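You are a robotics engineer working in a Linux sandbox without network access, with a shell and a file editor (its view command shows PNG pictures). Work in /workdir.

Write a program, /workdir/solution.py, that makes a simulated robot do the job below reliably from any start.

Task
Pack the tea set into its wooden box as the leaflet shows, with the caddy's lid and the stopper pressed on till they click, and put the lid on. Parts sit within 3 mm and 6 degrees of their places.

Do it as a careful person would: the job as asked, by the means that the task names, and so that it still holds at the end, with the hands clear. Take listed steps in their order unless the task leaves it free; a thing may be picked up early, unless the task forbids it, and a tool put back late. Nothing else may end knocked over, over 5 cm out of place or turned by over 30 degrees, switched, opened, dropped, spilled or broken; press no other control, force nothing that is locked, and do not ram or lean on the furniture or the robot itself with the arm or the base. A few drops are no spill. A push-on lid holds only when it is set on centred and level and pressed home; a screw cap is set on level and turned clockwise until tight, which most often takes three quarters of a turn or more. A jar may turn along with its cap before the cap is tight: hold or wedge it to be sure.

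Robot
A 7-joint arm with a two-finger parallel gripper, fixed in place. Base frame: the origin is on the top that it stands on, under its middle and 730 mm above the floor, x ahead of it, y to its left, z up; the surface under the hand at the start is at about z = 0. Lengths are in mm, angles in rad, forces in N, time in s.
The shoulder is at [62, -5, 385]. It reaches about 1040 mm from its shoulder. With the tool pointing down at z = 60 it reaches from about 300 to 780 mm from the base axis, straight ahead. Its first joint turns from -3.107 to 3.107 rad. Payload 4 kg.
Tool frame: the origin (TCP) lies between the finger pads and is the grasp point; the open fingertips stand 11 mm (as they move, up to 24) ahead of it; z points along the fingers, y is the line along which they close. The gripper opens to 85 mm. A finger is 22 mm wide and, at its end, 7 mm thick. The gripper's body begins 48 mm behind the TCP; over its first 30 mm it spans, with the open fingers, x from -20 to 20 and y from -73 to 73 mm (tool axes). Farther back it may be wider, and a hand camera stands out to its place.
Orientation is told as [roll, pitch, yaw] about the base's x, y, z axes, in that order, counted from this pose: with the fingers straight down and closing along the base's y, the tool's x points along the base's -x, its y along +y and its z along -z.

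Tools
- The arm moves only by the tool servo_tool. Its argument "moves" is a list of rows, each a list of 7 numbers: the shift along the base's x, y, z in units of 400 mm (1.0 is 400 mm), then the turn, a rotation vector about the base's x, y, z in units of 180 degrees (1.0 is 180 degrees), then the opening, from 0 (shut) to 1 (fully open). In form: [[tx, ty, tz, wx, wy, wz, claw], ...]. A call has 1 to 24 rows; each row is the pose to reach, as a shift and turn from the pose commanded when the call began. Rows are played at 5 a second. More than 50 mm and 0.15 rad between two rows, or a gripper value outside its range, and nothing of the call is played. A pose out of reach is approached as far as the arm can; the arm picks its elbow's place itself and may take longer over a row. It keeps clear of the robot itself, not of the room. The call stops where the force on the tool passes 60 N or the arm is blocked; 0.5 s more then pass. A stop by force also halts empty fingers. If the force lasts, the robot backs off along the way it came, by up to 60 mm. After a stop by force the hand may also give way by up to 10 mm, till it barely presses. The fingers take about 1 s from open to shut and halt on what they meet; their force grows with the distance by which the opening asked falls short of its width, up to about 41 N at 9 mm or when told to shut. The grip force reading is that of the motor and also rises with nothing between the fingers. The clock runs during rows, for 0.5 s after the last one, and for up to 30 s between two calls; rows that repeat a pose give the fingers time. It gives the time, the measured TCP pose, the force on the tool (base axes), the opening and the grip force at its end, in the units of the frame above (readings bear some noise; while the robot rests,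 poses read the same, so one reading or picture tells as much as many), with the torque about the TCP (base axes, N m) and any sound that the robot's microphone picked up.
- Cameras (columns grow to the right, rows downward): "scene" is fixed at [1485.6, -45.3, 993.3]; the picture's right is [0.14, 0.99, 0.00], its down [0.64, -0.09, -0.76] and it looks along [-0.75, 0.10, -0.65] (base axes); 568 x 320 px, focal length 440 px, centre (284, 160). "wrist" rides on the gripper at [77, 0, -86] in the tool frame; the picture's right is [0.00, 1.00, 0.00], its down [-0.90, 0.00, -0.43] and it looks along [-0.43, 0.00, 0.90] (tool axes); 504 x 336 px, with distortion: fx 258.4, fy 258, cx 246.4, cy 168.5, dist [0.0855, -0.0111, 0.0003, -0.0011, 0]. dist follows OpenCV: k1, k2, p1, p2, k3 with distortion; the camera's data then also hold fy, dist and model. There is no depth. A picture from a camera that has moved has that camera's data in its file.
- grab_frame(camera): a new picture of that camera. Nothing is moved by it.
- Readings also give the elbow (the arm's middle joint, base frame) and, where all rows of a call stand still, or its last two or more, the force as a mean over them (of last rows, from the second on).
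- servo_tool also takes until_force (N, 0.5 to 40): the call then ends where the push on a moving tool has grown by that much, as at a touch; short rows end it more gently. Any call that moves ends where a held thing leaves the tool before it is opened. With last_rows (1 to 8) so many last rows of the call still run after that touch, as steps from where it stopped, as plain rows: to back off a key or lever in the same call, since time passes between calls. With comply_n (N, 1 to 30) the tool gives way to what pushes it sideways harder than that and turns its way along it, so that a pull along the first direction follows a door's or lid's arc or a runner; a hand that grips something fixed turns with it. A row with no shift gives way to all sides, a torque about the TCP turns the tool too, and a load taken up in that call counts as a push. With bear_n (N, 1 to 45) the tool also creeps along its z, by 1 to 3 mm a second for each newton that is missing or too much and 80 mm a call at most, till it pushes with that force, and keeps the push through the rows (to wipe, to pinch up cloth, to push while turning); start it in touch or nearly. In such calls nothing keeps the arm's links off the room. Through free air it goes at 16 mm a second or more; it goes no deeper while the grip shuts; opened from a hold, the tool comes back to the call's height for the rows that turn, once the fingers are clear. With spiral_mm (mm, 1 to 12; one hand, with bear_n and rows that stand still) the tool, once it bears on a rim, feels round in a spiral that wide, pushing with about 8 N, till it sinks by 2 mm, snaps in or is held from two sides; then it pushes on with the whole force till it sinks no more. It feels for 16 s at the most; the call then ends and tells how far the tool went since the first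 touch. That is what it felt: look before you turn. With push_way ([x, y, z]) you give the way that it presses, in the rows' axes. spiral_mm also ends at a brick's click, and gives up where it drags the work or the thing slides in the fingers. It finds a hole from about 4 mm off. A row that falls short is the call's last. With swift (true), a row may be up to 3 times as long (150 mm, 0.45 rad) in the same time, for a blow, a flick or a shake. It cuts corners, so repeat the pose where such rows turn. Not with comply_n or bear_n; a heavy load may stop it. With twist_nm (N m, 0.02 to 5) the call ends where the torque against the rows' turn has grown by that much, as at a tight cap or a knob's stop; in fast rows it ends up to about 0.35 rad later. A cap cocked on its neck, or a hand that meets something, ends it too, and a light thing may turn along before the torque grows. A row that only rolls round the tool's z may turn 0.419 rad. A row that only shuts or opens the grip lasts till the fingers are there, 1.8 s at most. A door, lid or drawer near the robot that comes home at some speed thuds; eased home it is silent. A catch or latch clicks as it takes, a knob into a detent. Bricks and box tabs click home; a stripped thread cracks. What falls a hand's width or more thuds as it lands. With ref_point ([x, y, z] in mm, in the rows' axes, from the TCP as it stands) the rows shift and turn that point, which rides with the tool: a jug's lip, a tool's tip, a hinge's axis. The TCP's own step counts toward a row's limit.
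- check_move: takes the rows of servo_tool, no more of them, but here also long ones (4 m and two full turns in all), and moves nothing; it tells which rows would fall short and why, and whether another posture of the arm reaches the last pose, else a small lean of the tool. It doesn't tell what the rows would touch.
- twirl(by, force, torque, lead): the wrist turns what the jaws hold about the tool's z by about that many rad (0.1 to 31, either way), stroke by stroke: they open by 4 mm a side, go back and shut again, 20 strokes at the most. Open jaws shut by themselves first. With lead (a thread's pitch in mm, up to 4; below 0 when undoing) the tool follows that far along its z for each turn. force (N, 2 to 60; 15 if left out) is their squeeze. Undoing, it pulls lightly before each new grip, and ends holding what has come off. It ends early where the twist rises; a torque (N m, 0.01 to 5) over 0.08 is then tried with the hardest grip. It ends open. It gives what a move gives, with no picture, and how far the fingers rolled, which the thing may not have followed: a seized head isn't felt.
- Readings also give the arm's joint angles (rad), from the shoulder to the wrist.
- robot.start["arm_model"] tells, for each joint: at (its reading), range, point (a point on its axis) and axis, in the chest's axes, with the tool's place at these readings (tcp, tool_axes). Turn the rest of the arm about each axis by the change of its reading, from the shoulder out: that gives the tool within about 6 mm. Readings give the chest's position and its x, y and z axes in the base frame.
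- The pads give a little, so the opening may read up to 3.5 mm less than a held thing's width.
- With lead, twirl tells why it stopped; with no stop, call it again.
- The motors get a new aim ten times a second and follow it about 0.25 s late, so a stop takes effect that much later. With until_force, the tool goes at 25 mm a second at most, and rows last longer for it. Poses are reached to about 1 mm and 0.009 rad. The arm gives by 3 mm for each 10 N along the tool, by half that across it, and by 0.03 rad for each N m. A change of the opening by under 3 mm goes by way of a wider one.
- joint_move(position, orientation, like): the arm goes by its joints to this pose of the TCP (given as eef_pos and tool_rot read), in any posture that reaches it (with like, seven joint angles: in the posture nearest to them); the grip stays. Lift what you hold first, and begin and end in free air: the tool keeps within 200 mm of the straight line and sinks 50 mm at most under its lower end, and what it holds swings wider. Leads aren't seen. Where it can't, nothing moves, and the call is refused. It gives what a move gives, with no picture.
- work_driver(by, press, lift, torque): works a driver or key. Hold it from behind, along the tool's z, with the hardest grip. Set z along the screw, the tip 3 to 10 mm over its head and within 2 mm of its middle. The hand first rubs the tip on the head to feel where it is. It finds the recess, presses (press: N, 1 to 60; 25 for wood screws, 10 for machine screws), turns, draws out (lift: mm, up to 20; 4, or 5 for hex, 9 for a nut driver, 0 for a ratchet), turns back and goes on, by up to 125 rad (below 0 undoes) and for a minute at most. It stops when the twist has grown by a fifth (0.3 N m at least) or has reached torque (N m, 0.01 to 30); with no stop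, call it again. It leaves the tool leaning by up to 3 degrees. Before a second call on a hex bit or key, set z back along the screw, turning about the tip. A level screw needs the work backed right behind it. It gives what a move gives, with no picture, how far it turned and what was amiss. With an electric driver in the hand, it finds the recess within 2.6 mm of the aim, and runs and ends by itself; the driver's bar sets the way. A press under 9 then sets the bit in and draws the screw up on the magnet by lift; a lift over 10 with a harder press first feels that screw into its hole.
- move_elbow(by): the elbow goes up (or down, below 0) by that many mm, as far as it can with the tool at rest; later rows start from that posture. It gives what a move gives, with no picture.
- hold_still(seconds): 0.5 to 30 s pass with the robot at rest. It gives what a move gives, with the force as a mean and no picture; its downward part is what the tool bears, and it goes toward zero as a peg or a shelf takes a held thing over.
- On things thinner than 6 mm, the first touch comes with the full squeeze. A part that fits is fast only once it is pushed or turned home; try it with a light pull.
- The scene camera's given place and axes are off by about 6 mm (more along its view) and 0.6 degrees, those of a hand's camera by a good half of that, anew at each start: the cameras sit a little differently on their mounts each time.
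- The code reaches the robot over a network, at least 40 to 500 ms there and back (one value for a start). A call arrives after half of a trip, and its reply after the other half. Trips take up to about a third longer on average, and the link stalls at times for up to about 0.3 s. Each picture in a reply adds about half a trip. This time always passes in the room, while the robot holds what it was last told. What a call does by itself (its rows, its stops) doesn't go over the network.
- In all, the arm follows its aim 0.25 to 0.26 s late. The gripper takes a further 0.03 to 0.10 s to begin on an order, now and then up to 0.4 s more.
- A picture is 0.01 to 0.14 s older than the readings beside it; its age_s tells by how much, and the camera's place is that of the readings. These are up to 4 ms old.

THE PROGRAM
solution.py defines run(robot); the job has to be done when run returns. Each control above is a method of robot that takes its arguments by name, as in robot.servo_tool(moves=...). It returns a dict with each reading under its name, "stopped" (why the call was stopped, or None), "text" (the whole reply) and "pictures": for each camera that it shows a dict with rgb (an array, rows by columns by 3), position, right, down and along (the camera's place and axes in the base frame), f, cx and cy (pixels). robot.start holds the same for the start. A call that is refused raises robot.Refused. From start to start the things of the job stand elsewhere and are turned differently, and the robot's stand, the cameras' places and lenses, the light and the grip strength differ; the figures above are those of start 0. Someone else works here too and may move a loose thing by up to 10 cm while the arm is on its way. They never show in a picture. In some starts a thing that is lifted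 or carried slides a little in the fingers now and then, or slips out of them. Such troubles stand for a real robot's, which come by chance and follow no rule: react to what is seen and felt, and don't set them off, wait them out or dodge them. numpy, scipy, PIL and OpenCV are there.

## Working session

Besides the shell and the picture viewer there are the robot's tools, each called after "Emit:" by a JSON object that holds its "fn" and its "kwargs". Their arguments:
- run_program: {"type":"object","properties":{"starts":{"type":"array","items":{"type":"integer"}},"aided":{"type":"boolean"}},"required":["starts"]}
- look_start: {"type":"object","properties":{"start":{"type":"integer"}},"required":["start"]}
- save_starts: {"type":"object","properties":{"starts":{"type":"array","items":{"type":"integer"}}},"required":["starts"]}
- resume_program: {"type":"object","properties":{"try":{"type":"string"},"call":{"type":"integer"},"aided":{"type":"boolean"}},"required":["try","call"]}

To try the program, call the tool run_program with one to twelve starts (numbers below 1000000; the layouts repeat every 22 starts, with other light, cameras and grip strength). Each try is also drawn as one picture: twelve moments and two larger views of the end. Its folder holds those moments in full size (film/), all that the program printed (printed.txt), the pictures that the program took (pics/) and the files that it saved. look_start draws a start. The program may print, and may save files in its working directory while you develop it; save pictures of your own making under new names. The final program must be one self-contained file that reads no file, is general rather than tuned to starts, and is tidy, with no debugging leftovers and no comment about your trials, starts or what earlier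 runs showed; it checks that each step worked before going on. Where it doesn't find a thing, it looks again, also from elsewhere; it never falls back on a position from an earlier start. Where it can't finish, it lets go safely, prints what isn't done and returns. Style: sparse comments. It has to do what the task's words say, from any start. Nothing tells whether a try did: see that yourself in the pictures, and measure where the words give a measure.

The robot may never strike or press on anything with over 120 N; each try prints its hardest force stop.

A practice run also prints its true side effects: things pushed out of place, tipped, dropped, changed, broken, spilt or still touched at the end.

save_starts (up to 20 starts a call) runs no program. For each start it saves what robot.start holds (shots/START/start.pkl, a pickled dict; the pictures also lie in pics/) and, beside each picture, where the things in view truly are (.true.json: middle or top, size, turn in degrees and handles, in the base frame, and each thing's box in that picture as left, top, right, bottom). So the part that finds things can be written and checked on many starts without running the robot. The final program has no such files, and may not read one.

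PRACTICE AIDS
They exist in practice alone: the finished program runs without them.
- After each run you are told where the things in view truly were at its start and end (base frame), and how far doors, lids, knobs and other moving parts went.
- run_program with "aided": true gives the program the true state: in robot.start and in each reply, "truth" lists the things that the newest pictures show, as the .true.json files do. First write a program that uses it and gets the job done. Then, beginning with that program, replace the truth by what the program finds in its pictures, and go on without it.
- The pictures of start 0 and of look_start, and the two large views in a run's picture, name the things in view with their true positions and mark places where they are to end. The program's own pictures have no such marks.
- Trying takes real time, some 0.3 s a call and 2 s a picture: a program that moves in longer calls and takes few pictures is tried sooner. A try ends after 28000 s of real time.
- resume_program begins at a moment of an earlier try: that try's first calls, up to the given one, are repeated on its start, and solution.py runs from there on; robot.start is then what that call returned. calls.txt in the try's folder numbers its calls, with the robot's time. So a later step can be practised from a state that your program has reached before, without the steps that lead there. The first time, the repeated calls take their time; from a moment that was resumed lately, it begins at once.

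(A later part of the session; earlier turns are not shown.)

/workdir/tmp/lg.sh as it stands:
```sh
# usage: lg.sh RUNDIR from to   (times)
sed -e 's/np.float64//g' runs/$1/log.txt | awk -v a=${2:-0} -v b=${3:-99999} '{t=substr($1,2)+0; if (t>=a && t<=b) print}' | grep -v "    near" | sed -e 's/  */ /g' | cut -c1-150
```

Emit:
{"fn": "run_program", "kwargs": {"starts": [2,10,14,6], "aided": true}}

```text
start 2: the program ran to its end; ended at 221 s after 99 calls; force stops 0; side effects: none; picture: runs/023_start2/film.png
truly, at the start (base frame, mm): wooden tea set box middle [350.0, 149.0, 67.0], turned 138.0 degrees; black lacquer caddy middle [475.0, 232.0, 21.0], turned -83.0 degrees; blue and white napkin tube middle [880.0, -22.0, 26.0], turned 62.0 degrees; pale inner tray middle [266.0, 505.0, 17.0], turned 132.0 degrees; green sweets gourd middle [530.0, 289.0, 32.0], turned 38.0 degrees; brown whisk tube middle [714.0, 93.0, 33.0], turned 44.0 degrees; travel tea bowl middle [663.0, -87.0, 35.0], turned 171.0 degrees; small bamboo whisk middle [658.0, 64.0, 47.0], turned -18.0 degrees; bamboo tea scoop middle [539.0, -91.0, 17.0], turned 135.0 degrees; wooden box lid middle [125.0, 380.0, 21.0], turned 132.0 degrees; yellow incense case middle [604.0, 13.0, 13.0], turned -48.0 degrees; black caddy lid middle [537.0, -16.0, 14.0], turned -53.0 degrees; straw stopper middle [450.0, -21.0, 17.0], turned -171.0 degrees; red utensil tray middle [631.0, 2.0, 7.0], turned 135.0 degrees
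truly, at the end (base frame, mm): wooden tea set box middle [350.0, 149.0, 67.0], turned 138.0 degrees; black lacquer caddy middle [475.0, 232.0, 21.0], turned -83.0 degrees; blue and white napkin tube middle [880.0, -22.0, 26.0], turned 62.0 degrees; pale inner tray middle [266.0, 505.0, 17.0], turned 132.0 degrees; green sweets gourd middle [530.0, 289.0, 32.0], turned 38.0 degrees; brown whisk tube middle [714.0, 93.0, 33.0], turned 44.0 degrees; travel tea bowl middle [663.0, -87.0, 35.0], turned 171.0 degrees; small bamboo whisk middle [658.0, 64.0, 47.0], turned -18.0 degrees; bamboo tea scoop middle [539.0, -91.0, 17.0], turned 135.0 degrees; wooden box lid middle [125.0, 380.0, 21.0], turned 132.0 degrees; yellow incense case middle [604.0, 13.0, 13.0], turned -48.0 degrees; black caddy lid middle [537.0, -16.0, 14.0], turned -53.0 degrees; straw stopper middle [450.0, -21.0, 17.0], turned -171.0 degrees; red utensil tray middle [631.0, 2.0, 7.0], turned 135.0 degrees; tea set leaflet middle [335.0, -212.0, 133.0], turned 142.0 degrees

start 10: the program ran to its end; ended at 218 s after 87 calls; force stops 0; side effects: none; picture: runs/023_start10/film.png
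truly, at the start (base frame, mm): wooden tea set box middle [247.0, -143.0, 67.0], turned 84.0 degrees; black lacquer caddy middle [303.0, -397.0, 25.0], turned 23.0 degrees; blue and white napkin tube middle [520.0, -249.0, 26.0], turned -14.0 degrees; pale inner tray middle [432.0, 145.0, 17.0], turned 90.0 degrees; green sweets gourd middle [455.0, -632.0, 32.0], turned -98.0 degrees; brown whisk tube middle [456.0, -548.0, 33.0], turned 165.0 degrees; travel tea bowl middle [317.0, -510.0, 35.0], turned 90.0 degrees; small bamboo whisk middle [155.0, -324.0, 43.0], turned -135.0 degrees; bamboo tea scoop middle [217.0, -446.0, 17.0], turned 90.0 degrees; wooden box lid middle [244.0, 145.0, 21.0], turned 90.0 degrees; yellow incense case middle [452.0, -184.0, 9.0], turned -162.0 degrees; black caddy lid middle [297.0, -658.0, 10.0], turned 38.0 degrees; straw stopper middle [382.0, -37.0, 13.0], turned -39.0 degrees; red utensil tray middle [347.0, -445.0, 7.0], turned 90.0 degrees; tea set leaflet middle [-9.0, -377.0, 133.0], turned 90.0 degrees
truly, at the end (base frame, mm): wooden tea set box middle [247.0, -143.0, 67.0], turned 84.0 degrees; black lacquer caddy middle [303.0, -397.0, 25.0], turned 23.0 degrees; blue and white napkin tube middle [520.0, -249.0, 26.0], turned -14.0 degrees; pale inner tray middle [432.0, 145.0, 17.0], turned 90.0 degrees; green sweets gourd middle [455.0, -632.0, 32.0], turned -98.0 degrees; brown whisk tube middle [456.0, -548.0, 33.0], turned 165.0 degrees; travel tea bowl middle [317.0, -510.0, 35.0], turned 90.0 degrees; small bamboo whisk middle [155.0, -324.0, 43.0], turned -135.0 degrees; bamboo tea scoop middle [217.0, -446.0, 17.0], turned 90.0 degrees; wooden box lid middle [244.0, 145.0, 21.0], turned 90.0 degrees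; yellow incense case middle [452.0, -184.0, 9.0], turned -162.0 degrees; black caddy lid middle [297.0, -658.0, 10.0], turned 38.0 degrees; straw stopper middle [382.0, -37.0, 13.0], turned -39.0 degrees; red utensil tray middle [347.0, -445.0, 7.0], turned 90.0 degrees; tea set leaflet middle [-9.0, -377.0, 133.0], turned 90.0 degrees

start 14: the program ran to its end; ended at 211 s after 95 calls; force stops 0; side effects: none; picture: runs/023_start14/film.png
truly, at the start (base frame, mm): wooden tea set box middle [402.0, 217.0, 67.0], turned -136.0 degrees; black lacquer caddy middle [277.0, 69.0, 21.0], turned -129.0 degrees; blue and white napkin tube middle [782.0, -85.0, 26.0], turned 36.0 degrees; pale inner tray middle [276.0, 492.0, 17.0], turned 133.0 degrees; green sweets gourd middle [459.0, 401.0, 32.0], turned 24.0 degrees; brown whisk tube middle [715.0, 109.0, 33.0], turned 76.0 degrees; travel tea bowl middle [661.0, -78.0, 35.0], turned 137.0 degrees; small bamboo whisk middle [716.0, -7.0, 47.0], turned 166.0 degrees; bamboo tea scoop middle [545.0, -107.0, 17.0], turned 137.0 degrees; wooden box lid middle [137.0, 365.0, 21.0], turned 133.0 degrees; yellow incense case middle [612.0, 43.0, 13.0], turned 163.0 degrees; black caddy lid middle [509.0, 14.0, 14.0], turned 104.0 degrees; straw stopper middle [609.0, 229.0, 13.0], turned -121.0 degrees; red utensil tray middle [634.0, -12.0, 7.0], turned 137.0 degrees; tea set leaflet middle [320.0, -200.0, 133.0], turned 136.0 degrees
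truly, at the end (base frame, mm): wooden tea set box middle [402.0, 217.0, 67.0], turned -136.0 degrees; black lacquer caddy middle [277.0, 69.0, 21.0], turned -129.0 degrees; blue and white napkin tube middle [782.0, -85.0, 26.0], turned 36.0 degrees; pale inner tray middle [276.0, 492.0, 17.0], turned 133.0 degrees; green sweets gourd middle [459.0, 401.0, 32.0], turned 24.0 degrees; brown whisk tube middle [715.0, 109.0, 33.0], turned 76.0 degrees; travel tea bowl middle [661.0, -78.0, 35.0], turned 137.0 degrees; small bamboo whisk middle [716.0, -7.0, 47.0], turned 166.0 degrees; bamboo tea scoop middle [545.0, -107.0, 17.0], turned 137.0 degrees; wooden box lid middle [137.0, 365.0, 21.0], turned 133.0 degrees; yellow incense case middle [612.0, 43.0, 13.0], turned 163.0 degrees; black caddy lid middle [509.0, 14.0, 14.0], turned 104.0 degrees; straw stopper middle [609.0, 229.0, 13.0], turned -121.0 degrees; tea set leaflet middle [320.0, -200.0, 133.0], turned 136.0 degrees

start 6: the program ran to its end; ended at 224 s after 97 calls; force stops 0; side effects: none; picture: runs/023_start6/film.png
truly, at the start (base frame, mm): wooden tea set box middle [435.0, 264.0, 67.0], turned -119.0 degrees; black lacquer caddy middle [583.0, 104.0, 25.0], turned -178.0 degrees; blue and white napkin tube middle [761.0, 136.0, 26.0], turned 112.0 degrees; pale inner tray middle [238.0, 514.0, 17.0], turned 135.0 degrees; green sweets gourd middle [792.0, -45.0, 32.0], turned -143.0 degrees; brown whisk tube middle [695.0, -156.0, 29.0], turned 75.0 degrees; travel tea bowl middle [620.0, -30.0, 35.0], turned 135.0 degrees; small bamboo whisk middle [655.0, 62.0, 47.0], turned 135.0 degrees; bamboo tea scoop middle [504.0, -55.0, 17.0], turned 135.0 degrees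; wooden box lid middle [105.0, 381.0, 21.0], turned 135.0 degrees; yellow incense case middle [706.0, 105.0, 13.0], turned -75.0 degrees; black caddy lid middle [200.0, 139.0, 10.0], turned 168.0 degrees; straw stopper middle [511.0, 45.0, 17.0], turned 77.0 degrees; red utensil tray middle [595.0, 37.0, 7.0], turned 135.0 degrees
truly, at the end (base frame, mm): wooden tea set box middle [435.0, 264.0, 67.0], turned -119.0 degrees; black lacquer caddy middle [583.0, 104.0, 25.0], turned -178.0 degrees; blue and white napkin tube middle [761.0, 136.0, 26.0], turned 112.0 degrees; pale inner tray middle [238.0, 514.0, 17.0], turned 135.0 degrees; green sweets gourd middle [792.0, -45.0, 32.0], turned -143.0 degrees; brown whisk tube middle [695.0, -156.0, 29.0], turned 75.0 degrees; travel tea bowl middle [620.0, -30.0, 35.0], turned 135.0 degrees; small bamboo whisk middle [655.0, 62.0, 47.0], turned 135.0 degrees; bamboo tea scoop middle [504.0, -55.0, 17.0], turned 135.0 degrees; wooden box lid middle [105.0, 381.0, 21.0], turned 135.0 degrees; yellow incense case middle [706.0, 105.0, 13.0], turned -75.0 degrees; black caddy lid middle [200.0, 139.0, 10.0], turned 168.0 degrees; straw stopper middle [511.0, 45.0, 17.0], turned 77.0 degrees; tea set leaflet middle [337.0, -205.0, 133.0], turned 134.0 degrees
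```

```bash
cd /workdir; for s in 2 10; do sh tmp/lg.sh 023_start$s | head -60; done; grep -h -E "REFUSED|PRINT|STOP|ELBOW|cpu" runs/023*/log.txt | cut -c1-250; grep -h "   at" runs/023*/log.txt | awk -F']' '{print $3}' | awk '{print $1}' | sort -n | tail -8
```

```text
[0 #0] start [ 0.05 0.52 -0.62 1.5 0.31 1.23 2.43] [485.2 202.4 339.1]
[2 #1] by joints [ 0.04 0.48 -0.64 1.39 0.28 1.37 2.46]
[5 #3] joints [ 0.12 0.43 -0.51 1.44 0.22 1.27 1.9 ] [ 0.13 0.42 -0.5 1.46 0.21 1.27 1.9 ]
[8 #4] joints [ 0.21 0.38 -0.36 1.51 0.16 1.16 1.26] [ 0.23 0.37 -0.33 1.52 0.14 1.16 1.27]
[10 #5] joints [ 0.32 0.33 -0.18 1.57 0.08 1.04 0.63] [ 0.34 0.32 -0.17 1.58 0.07 1.04 0.63]
[13 #6] joints [ 0.4 0.27 -0.05 1.64 0.02 0.93 -0.02] [ 0.45 0.27 -0. 1.64 0. 0.93 -0. ]
[14 #7] route 0.0 28 [ 0.4 0.27 -0.05 1.64 0.02 0.93 -0.01] [-0.28 0.54 0. 1.52 0.07 0.89 -0.32]
[17 #9] at [-0.09 0.55 0.3 1.53 -0.14 0.89 -0.14] 0 [1.21 0.19 0.7 ]
[17 #9] route 0.0 39 [-0.09 0.55 0.3 1.53 -0.14 0.89 -0.14] [ 0.69 0.72 0. 1.16 -0.31 1.36 1.92]
[26 #13] at [ 0.52 0.75 -0.34 1.15 -0.09 1.33 1.78] 0 [-0.2 -0. -0.06]
[26 #13] route 0.0 64 [ 0.52 0.75 -0.34 1.15 -0.09 1.33 1.78] [-1.37 0.4 0. 1.95 -0.99 0.62 1.73]
[34 #16] at [-1.18 0.41 0.25 1.96 -1.09 0.71 1.81] 0 [-0.18 0.98 -0.09]
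[34 #16] route 0.0 47 [-1.18 0.41 0.25 1.96 -1.09 0.71 1.81] [ 1.01 0.35 0. 1.83 0.45 0.78 -1.24]
[43 #20] at [ 1.43 0.38 0.58 1.85 0.13 0.71 -0.93] 0 [-1.32 2.01 0.83]
[43 #20] route 0.0 26 [ 1.43 0.38 0.58 1.85 0.13 0.71 -0.93] [-0.03 0.37 0. 1.98 0.92 0.18 -1.08]
[47 #22] at [ 0.23 0.38 0.35 1.98 0.03 0.11 -0.24] 0 [-1.08 -0.62 -0.12]
[47 #22] route 0.0 38 [ 0.23 0.38 0.35 1.98 0.03 0.11 -0.24] [ 0.27 0.51 0. 1.58 -0.18 1.17 2.23]
[57 #27] at [-0.01 0.56 -0.42 1.56 0.04 1.17 2.04] 0 [-0.35 0.65 -0.24]
[57 #27] by joints [-0.01 0.56 -0.42 1.56 0.04 1.17 2.04]
[60 #29] joints [ 0.07 0.56 -0.37 1.53 0.07 1.22 1.41] [ 0.07 0.55 -0.37 1.55 0.07 1.22 1.4 ]
[63 #30] joints [ 0.16 0.57 -0.28 1.5 0.1 1.29 0.7 ] [ 0.15 0.57 -0.3 1.51 0.11 1.29 0.69]
[66 #31] joints [ 0.23 0.59 -0.23 1.47 0.14 1.36 -0.02] [ 0.23 0.58 -0.24 1.48 0.15 1.36 -0.02]
[69 #32] joints [ 0.32 0.6 -0.16 1.44 0.18 1.43 -0.72] [ 0.32 0.6 -0.17 1.45 0.18 1.43 -0.73]
[71 #33] joints [ 0.4 0.61 -0.09 1.41 0.21 1.49 -1.35] [ 0.39 0.61 -0.12 1.42 0.22 1.49 -1.36]
[74 #34] joints [ 0.49 0.62 -0. 1.38 0.23 1.55 -1.96] [ 0.46 0.62 -0.06 1.39 0.25 1.55 -1.99]
[77 #35] joints [ 0.56 0.64 0.04 1.35 0.27 1.61 -2.6 ] [ 0.53 0.63 -0. 1.36 0.28 1.62 -2.62]
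[78 #36] at [ 0.56 0.64 0.04 1.35 0.26 1.62 -2.6 ] 0 [-0.45 -0.65 -0.92]
[78 #36] route 0.06 16 [ 0.56 0.64 0.04 1.35 0.26 1.62 -2.6 ] [ 0.79 0.82 0. 0.97 0.05 1.47 -2.74]
[80 #38] at [ 0.76 0.83 -0.06 0.95 0.09 1.48 -2.76] 0.02 [-0.49 -1.07 -0.59]
[80 #38] route 0.01 25 [ 0.76 0.83 -0.06 0.95 0.09 1.48 -2.76] [ 0.85 0.59 0. 1.69 0.88 1.04 -2.07]
[84 #40] at [ 0.81 0.59 -0.05 1.68 0.91 1.07 -2.08] 0 [ 0.26 0.12 -1.02]
[84 #40] route 0.04 66 [ 0.81 0.59 -0.05 1.68 0.91 1.07 -2.08] [-1.28 0.51 0. 1.68 -0.46 1.53 2.56]
[97 #45] at [-1.5 0.54 -0.33 1.67 -0.34 1.47 2.42] 0 [ 0.1 -0.79 -0.31]
[97 #45] route 0.0 15 [-1.5 0.54 -0.33 1.67 -0.34 1.47 2.42] [-1.16 0.78 0. 1.33 -0.25 1.73 2.82]
[99 #47] at [-1.36 0.82 -0.38 1.32 -0.07 1.7 2.62] 0 [-0.42 -0.21 -0.65]
[99 #47] route 0.11 50 [-1.36 0.82 -0.38 1.32 -0.07 1.7 2.62] [ 0.14 0.84 0. 0.97 0.54 1.6 -2.06]
[112 #53] at [ 0.3 0.85 0.4 0.97 0.27 1.54 -1.9 ] 0 [-0.23 0.26 0.02]
[112 #53] route 0.0 37 [ 0.3 0.85 0.4 0.97 0.27 1.54 -1.9 ] [ 0.96 0.3 0. 1.75 0.14 1.15 -2.04]
[116 #55] at [ 0.95 0.3 -0.01 1.75 0.14 1.15 -2.03] 0 [-0.01 -0.46 -1.63]
[116 #55] by joints [ 0.95 0.3 -0.01 1.75 0.14 1.15 -2.03]
[120 #57] joints [ 0.44 0.29 0.02 1.82 0.02 0.95 -1.4 ] [ 0.42 0.29 -0.01 1.82 0.03 0.95 -1.41]
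[123 #58] joints [-0.12 0.28 -0.01 1.89 -0.08 0.75 -0.78] [-0.11 0.28 -0. 1.89 -0.08 0.75 -0.79]
[125 #59] joints [-0.66 0.27 -0.01 1.97 -0.19 0.56 -0.15] [-0.64 0.27 -0. 1.97 -0.18 0.56 -0.16]
[128 #60] joints [-1.18 0.26 -0. 2.03 -0.3 0.37 0.47] [-1.18 0.26 0. 2.04 -0.29 0.36 0.46]
[129 #61] at [-1.16 0.26 0.01 2.03 -0.29 0.37 0.45] 0 [-1. 0.03 -0.12]
[129 #61] route 0.0 38 [-1.16 0.26 0.01 2.03 -0.29 0.37 0.45] [-0.48 0.95 0. 0.94 -0.56 1.69 2.25]
[139 #66] at [-0.53 0.96 -0.12 0.93 -0.48 1.67 2.21] 0 [-0.27 0.02 -0.68]
[139 #66] route 0.16 42 [-0.53 0.96 -0.12 0.93 -0.48 1.67 2.21] [ 0.27 0.31 0. 1.83 0.39 1.1 -1.94]
[149 #70] at [ 0.82 0.36 0.74 1.84 0.13 1.04 -1.66] 0 [-0.45 0.93 0.04]
[149 #70] route 0.0 39 [ 0.82 0.36 0.74 1.84 0.13 1.04 -1.66] [-1.1 0.53 0. 1.51 -0.07 1.26 2.75]
[157 #73] at [-1.39 0.58 -0.46 1.49 0.15 1.28 2.54] 0 [-0.07 -0.19 -0.81]
[157 #73] route 0.0 54 [-1.39 0.58 -0.46 1.49 0.15 1.28 2.54] [ 0.66 0.16 0. 2.4 -0.55 -0.19 0.43]
[162 #75] at [ 0.21 0.19 -0.5 2.39 -0.86 -0.25 0.77] 0 [-0.99 -0.37 -1.4 ]
[162 #75] route 0.4 64 [ 0.21 0.19 -0.5 2.39 -0.86 -0.25 0.77] [-0.56 0.32 0. 1.76 0.3 1.25 -2.23]
[180 #82] at [-0.1 0.36 0.61 1.77 0.12 1.21 -2.02] 0 [-1.4 0.07 -0.93]
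[180 #82] route 0.0 49 [-0.1 0.36 0.61 1.77 0.12 1.21 -2.02] [-1.12 0.54 0. 1.44 -0.12 1.41 2.73]
[193 #87] at [-1.29 0.56 -0.27 1.43 0. 1.41 2.62] 0 [-1.13 0.58 0.23]
[193 #87] by joints [-1.29 0.56 -0.27 1.43 0. 1.41 2.62]
[196 #89] joints [-1.18 0.55 -0.23 1.48 0.1 1.37 1.99] [-1.18 0.54 -0.23 1.49 0.11 1.37 1.98]
[199 #90] joints [-1.05 0.53 -0.18 1.54 0.21 1.33 1.28] [-1.05 0.52 -0.19 1.54 0.22 1.33 1.27]
[0 #0] start [-1.04 0.47 0.04 1.67 -0.02 1. -2.05] [ 278.7 -398.4 282.5]
[2 #1] by joints [-1.02 0.36 0.07 1.46 -0.02 1.32 -2.05]
[6 #3] joints [-1.06 0.34 0.02 1.51 -0.01 1.2 -1.43] [-1.04 0.34 0.05 1.52 -0.02 1.2 -1.42]
[10 #4] joints [-1.07 0.3 -0. 1.58 0.01 1.06 -0.72] [-1.05 0.3 0.02 1.58 -0.01 1.06 -0.71]
[13 #5] joints [-1.08 0.27 -0.01 1.64 0.01 0.93 -0.01] [-1.07 0.27 0. 1.64 0. 0.93 -0. ]
[14 #6] route 0.0 54 [-1.08 0.27 -0.01 1.64 0.01 0.93 -0.01] [ 0.77 0.61 0. 1.35 0.13 1.18 -1.6 ]
[22 #9] at [ 0.65 0.62 -0.21 1.35 0.27 1.19 -1.7 ] 0 [0.5 0.4 0.64]
[22 #9] route 0.0 26 [ 0.65 0.62 -0.21 1.35 0.27 1.19 -1.7 ] [ 0.16 0.65 0. 1.3 0.09 1.42 -2.8 ]
[29 #12] at [ 0.31 0.66 0.28 1.3 -0.06 1.42 -2.67] 0 [0.26 0.17 0.57]
[29 #12] route 0.0 25 [ 0.31 0.66 0.28 1.3 -0.06 1.42 -2.67] [ 0.45 0.2 0. 2.26 0.85 1.12 -2.4 ]
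[33 #14] at [ 0.57 0.2 0.15 2.27 0.84 1.09 -2.38] 0 [-0.07 0.51 0.15]
[33 #14] route 0.0 27 [ 0.57 0.2 0.15 2.27 0.84 1.09 -2.38] [ 0.2 0.46 0. 1.57 0.03 0.94 -0.17]
[38 #16] at [-0.03 0.49 -0.35 1.56 0.24 0.96 -0.35] 0 [ 0.07 0.13 -0.31]
[38 #16] route 0.03 31 [-0.03 0.49 -0.35 1.56 0.24 0.96 -0.35] [-0.25 0.71 0. 1.31 -0.4 1.56 2.46]
[48 #20] at [-0.44 0.74 -0.36 1.3 -0.2 1.51 2.29] 0 [ 0.06 0.7 -0.24]
[48 #20] route 0.0 67 [-0.44 0.74 -0.36 1.3 -0.2 1.51 2.29] [-0.68 0.28 0. 1.78 0.04 1.17 -2.81]
[69 #27] at [-0.17 0.32 0.66 1.8 -0.16 1.18 -2.58] 0 [-0.16 0.54 0.25]
[69 #27] by joints [-0.17 0.32 0.66 1.8 -0.16 1.18 -2.58]
[73 #29] joints [-0.02 0.3 0.5 1.83 -0.17 1.03 -1.86] [-0.02 0.32 0.5 1.82 -0.17 1.02 -1.87]
[77 #30] joints [ 0.13 0.29 0.3 1.85 -0.16 0.85 -1.09] [ 0.15 0.3 0.32 1.85 -0.18 0.85 -1.07]
[80 #31] joints [ 0.28 0.28 0.13 1.88 -0.17 0.7 -0.36] [ 0.31 0.28 0.16 1.89 -0.18 0.69 -0.36]
[83 #32] joints [ 0.44 0.27 -0.02 1.92 -0.18 0.53 0.35] [ 0.47 0.26 0. 1.92 -0.18 0.53 0.36]
[84 #33] at [ 0.45 0.27 -0.02 1.92 -0.16 0.53 0.34] 0 [ 0.14 0.36 -0.22]
[84 #33] route 0.0 21 [ 0.45 0.27 -0.02 1.92 -0.16 0.53 0.34] [-0.15 0.38 0. 1.67 -0.11 0.95 0.59]
[88 #35] at [-0.04 0.38 0.14 1.67 -0.17 0.96 0.65] 0 [0.36 0.28 0.68]
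[88 #35] route 0.0 32 [-0.04 0.38 0.14 1.67 -0.17 0.96 0.65] [ 0.24 0.42 0. 1.96 0.72 1.11 -2.32]
[98 #39] at [ 0.66 0.46 0.57 1.97 0.51 0.97 -2.08] 0 [0.32 0.1 0.35]
[98 #39] route 0.0 23 [ 0.66 0.46 0.57 1.97 0.51 0.97 -2.08] [ 0.54 0.71 0. 1.21 0.27 1.35 -2.09]
[102 #41] at [ 0.69 0.72 0.31 1.21 0.07 1.33 -1.94] 0 [ 0.48 -0.37 0.24]
[102 #41] route 0.0 29 [ 0.69 0.72 0.31 1.21 0.07 1.33 -1.94] [ 1.2 0.31 0. 1.92 0.56 1.1 -2.09]
[106 #43] at [ 1.31 0.31 0.16 1.92 0.52 1.07 -2.03] 0 [-0.08 -0.21 0.7 ]
[106 #43] route 0.18 39 [ 1.31 0.31 0.16 1.92 0.52 1.07 -2.03] [-0.65 0.4 0. 1.85 -0.35 1.37 2.63]
[119 #48] at [-1.03 0.46 -0.52 1.84 -0.19 1.31 2.42] 0 [1.1 0.62 0.56]
[119 #48] route 0.33 57 [-1.03 0.46 -0.52 1.84 -0.19 1.31 2.42] [-0.68 0.74 0. 1.1 0.31 1.65 -2.44]
[137 #54] at [-0.6 0.74 0.16 1.1 0.21 1.63 -2.37] 0 [ 0.17 0.31 -0. ]
[137 #54] by joints [-0.6 0.74 0.16 1.1 0.21 1.63 -2.37]
[142 #56] joints [-0.7 0.72 0.15 1.16 0.13 1.59 -1.73] [-0.71 0.73 0.14 1.16 0.13 1.59 -1.73]
[145 #57] joints [-0.83 0.7 0.14 1.22 0.02 1.55 -1.01] [-0.84 0.7 0.12 1.23 0.03 1.54 -1.02]
[148 #58] joints [-0.95 0.68 0.11 1.29 -0.08 1.5 -0.29] [-0.96 0.68 0.09 1.29 -0.07 1.5 -0.3 ]
[151 #59] joints [-1.1 0.66 0.04 1.35 -0.15 1.46 0.4 ] [-1.09 0.66 0.07 1.36 -0.16 1.45 0.41]
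[154 #60] joints [-1.2 0.64 0.04 1.41 -0.25 1.41 1.05] [-1.2 0.64 0.04 1.42 -0.25 1.41 1.05]
[157 #61] joints [-1.32 0.62 0. 1.47 -0.32 1.37 1.68] [-1.31 0.62 0.02 1.47 -0.34 1.37 1.69]
[160 #62] joints [-1.43 0.59 -0.02 1.53 -0.41 1.32 2.31] [-1.42 0.59 0. 1.53 -0.42 1.33 2.32]
[162 #63] at [-1.44 0.59 -0.02 1.53 -0.41 1.33 2.32] 0 [ 0.68 0. -0.34]
[162 #63] route 0.0 17 [-1.44 0.59 -0.02 1.53 -0.41 1.33 2.32] [-1.26 0.38 0. 2.06 -0.88 1.02 2.29]
[165 #65] at [-1.38 0.38 -0.15 2.06 -0.84 0.98 2.25] 0 [ 0.71 -0.48 -1.17]
[165 #65] route 0.0 32 [-1.38 0.38 -0.15 2.06 -0.84 0.98 2.25] [-0.46 0.3 0. 1.89 -0.05 1.08 2.86]
[172 #68] at [-0.83 0.34 -0.47 1.88 0.11 1.09 2.69] 0 [ 0.57 -0.76 -0.56]
[172 #68] route 0.0 14 [-0.83 0.34 -0.47 1.88 0.11 1.09 2.69] [-0.68 0.43 0. 1.6 -0.09 1.2 2.44]
[175 #70] at [-0.88 0.45 -0.28 1.59 0.04 1.2 2.33] 0 [ 1.16 0.38 -0.38]
[175 #70] route 0.0 14 [-0.88 0.45 -0.28 1.59 0.04 1.2 2.33] [-0.77 0.57 0. 1.62 -0.32 1.59 2.73]
[178 #72] at [-1.02 0.61 -0.39 1.62 -0.19 1.53 2.55] 0 [ 0.34 -0.77 -0.14]
[178 #72] route 0.16 39 [-1.02 0.61 -0.39 1.62 -0.19 1.53 2.55] [ 0.63 0.51 0. 1.95 1.36 0.62 -2.08]
[187 #75] at [ 0.76 0.51 0.18 1.95 -1.83 -0.55 1.08] 0.14 [ 0.87 -0.3 -1.19]
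[187 #75] route 0.47 46 [ 0.76 0.51 0.18 1.95 -1.83 -0.55 1.08] [ 0.94 0.66 0. 1.27 0.35 1.47 -2.24]
[202 #80] at [ 1.15 0.68 0.4 1.26 0.13 1.44 -2.06] 0 [ 0.2 -0.11 -0.93]
[202 #80] by joints [ 1.15 0.68 0.4 1.26 0.13 1.44 -2.06]
[206 #82] joints [ 0.71 0.53 0.28 1.48 0.09 1.24 -1.44] [ 0.71 0.53 0.27 1.47 0.1 1.24 -1.44]
[209 #83] joints [ 0.22 0.36 0.14 1.71 0.06 1.03 -0.74] [ 0.21 0.36 0.13 1.71 0.06 1.03 -0.75]
[212 #84] joints [-0.22 0.21 0.02 1.91 0.02 0.85 -0.12] [-0.23 0.21 0. 1.92 0.03 0.84 -0.13]
[218 #87] cpu 3.41 lowest elbow 673.8
[211 #95] cpu 3.26 lowest elbow 634.0
[221 #99] cpu 3.98 lowest elbow 609.5
[224 #97] cpu 4.78 lowest elbow 622.7
0
0
0
0.02
0.04
0.11
0.14
0.16
```

```bash
cd /workdir && ls && cat build.sh && wc -l src/*.py
```

```text
__pycache__
build.sh
lib0.py
old
pics
runs
shots
solution.py
src
start0
strip.py
tmp
cd /workdir; cat src/[a-y]_*.py > solution.py; if [ "$1" = dev ]; then cat src/z_dev.py >> solution.py; fi; python3 -c "import ast;ast.parse(open('solution.py').read())"
  119 src/a_base.py
  197 src/b_shapes.py
  230 src/c_view.py
  135 src/d_find.py
  299 src/e_arm.py
  278 src/f_plan.py
  263 src/g_look.py
  371 src/h_pack.py
   61 src/z_dev.py
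 1953 total
```

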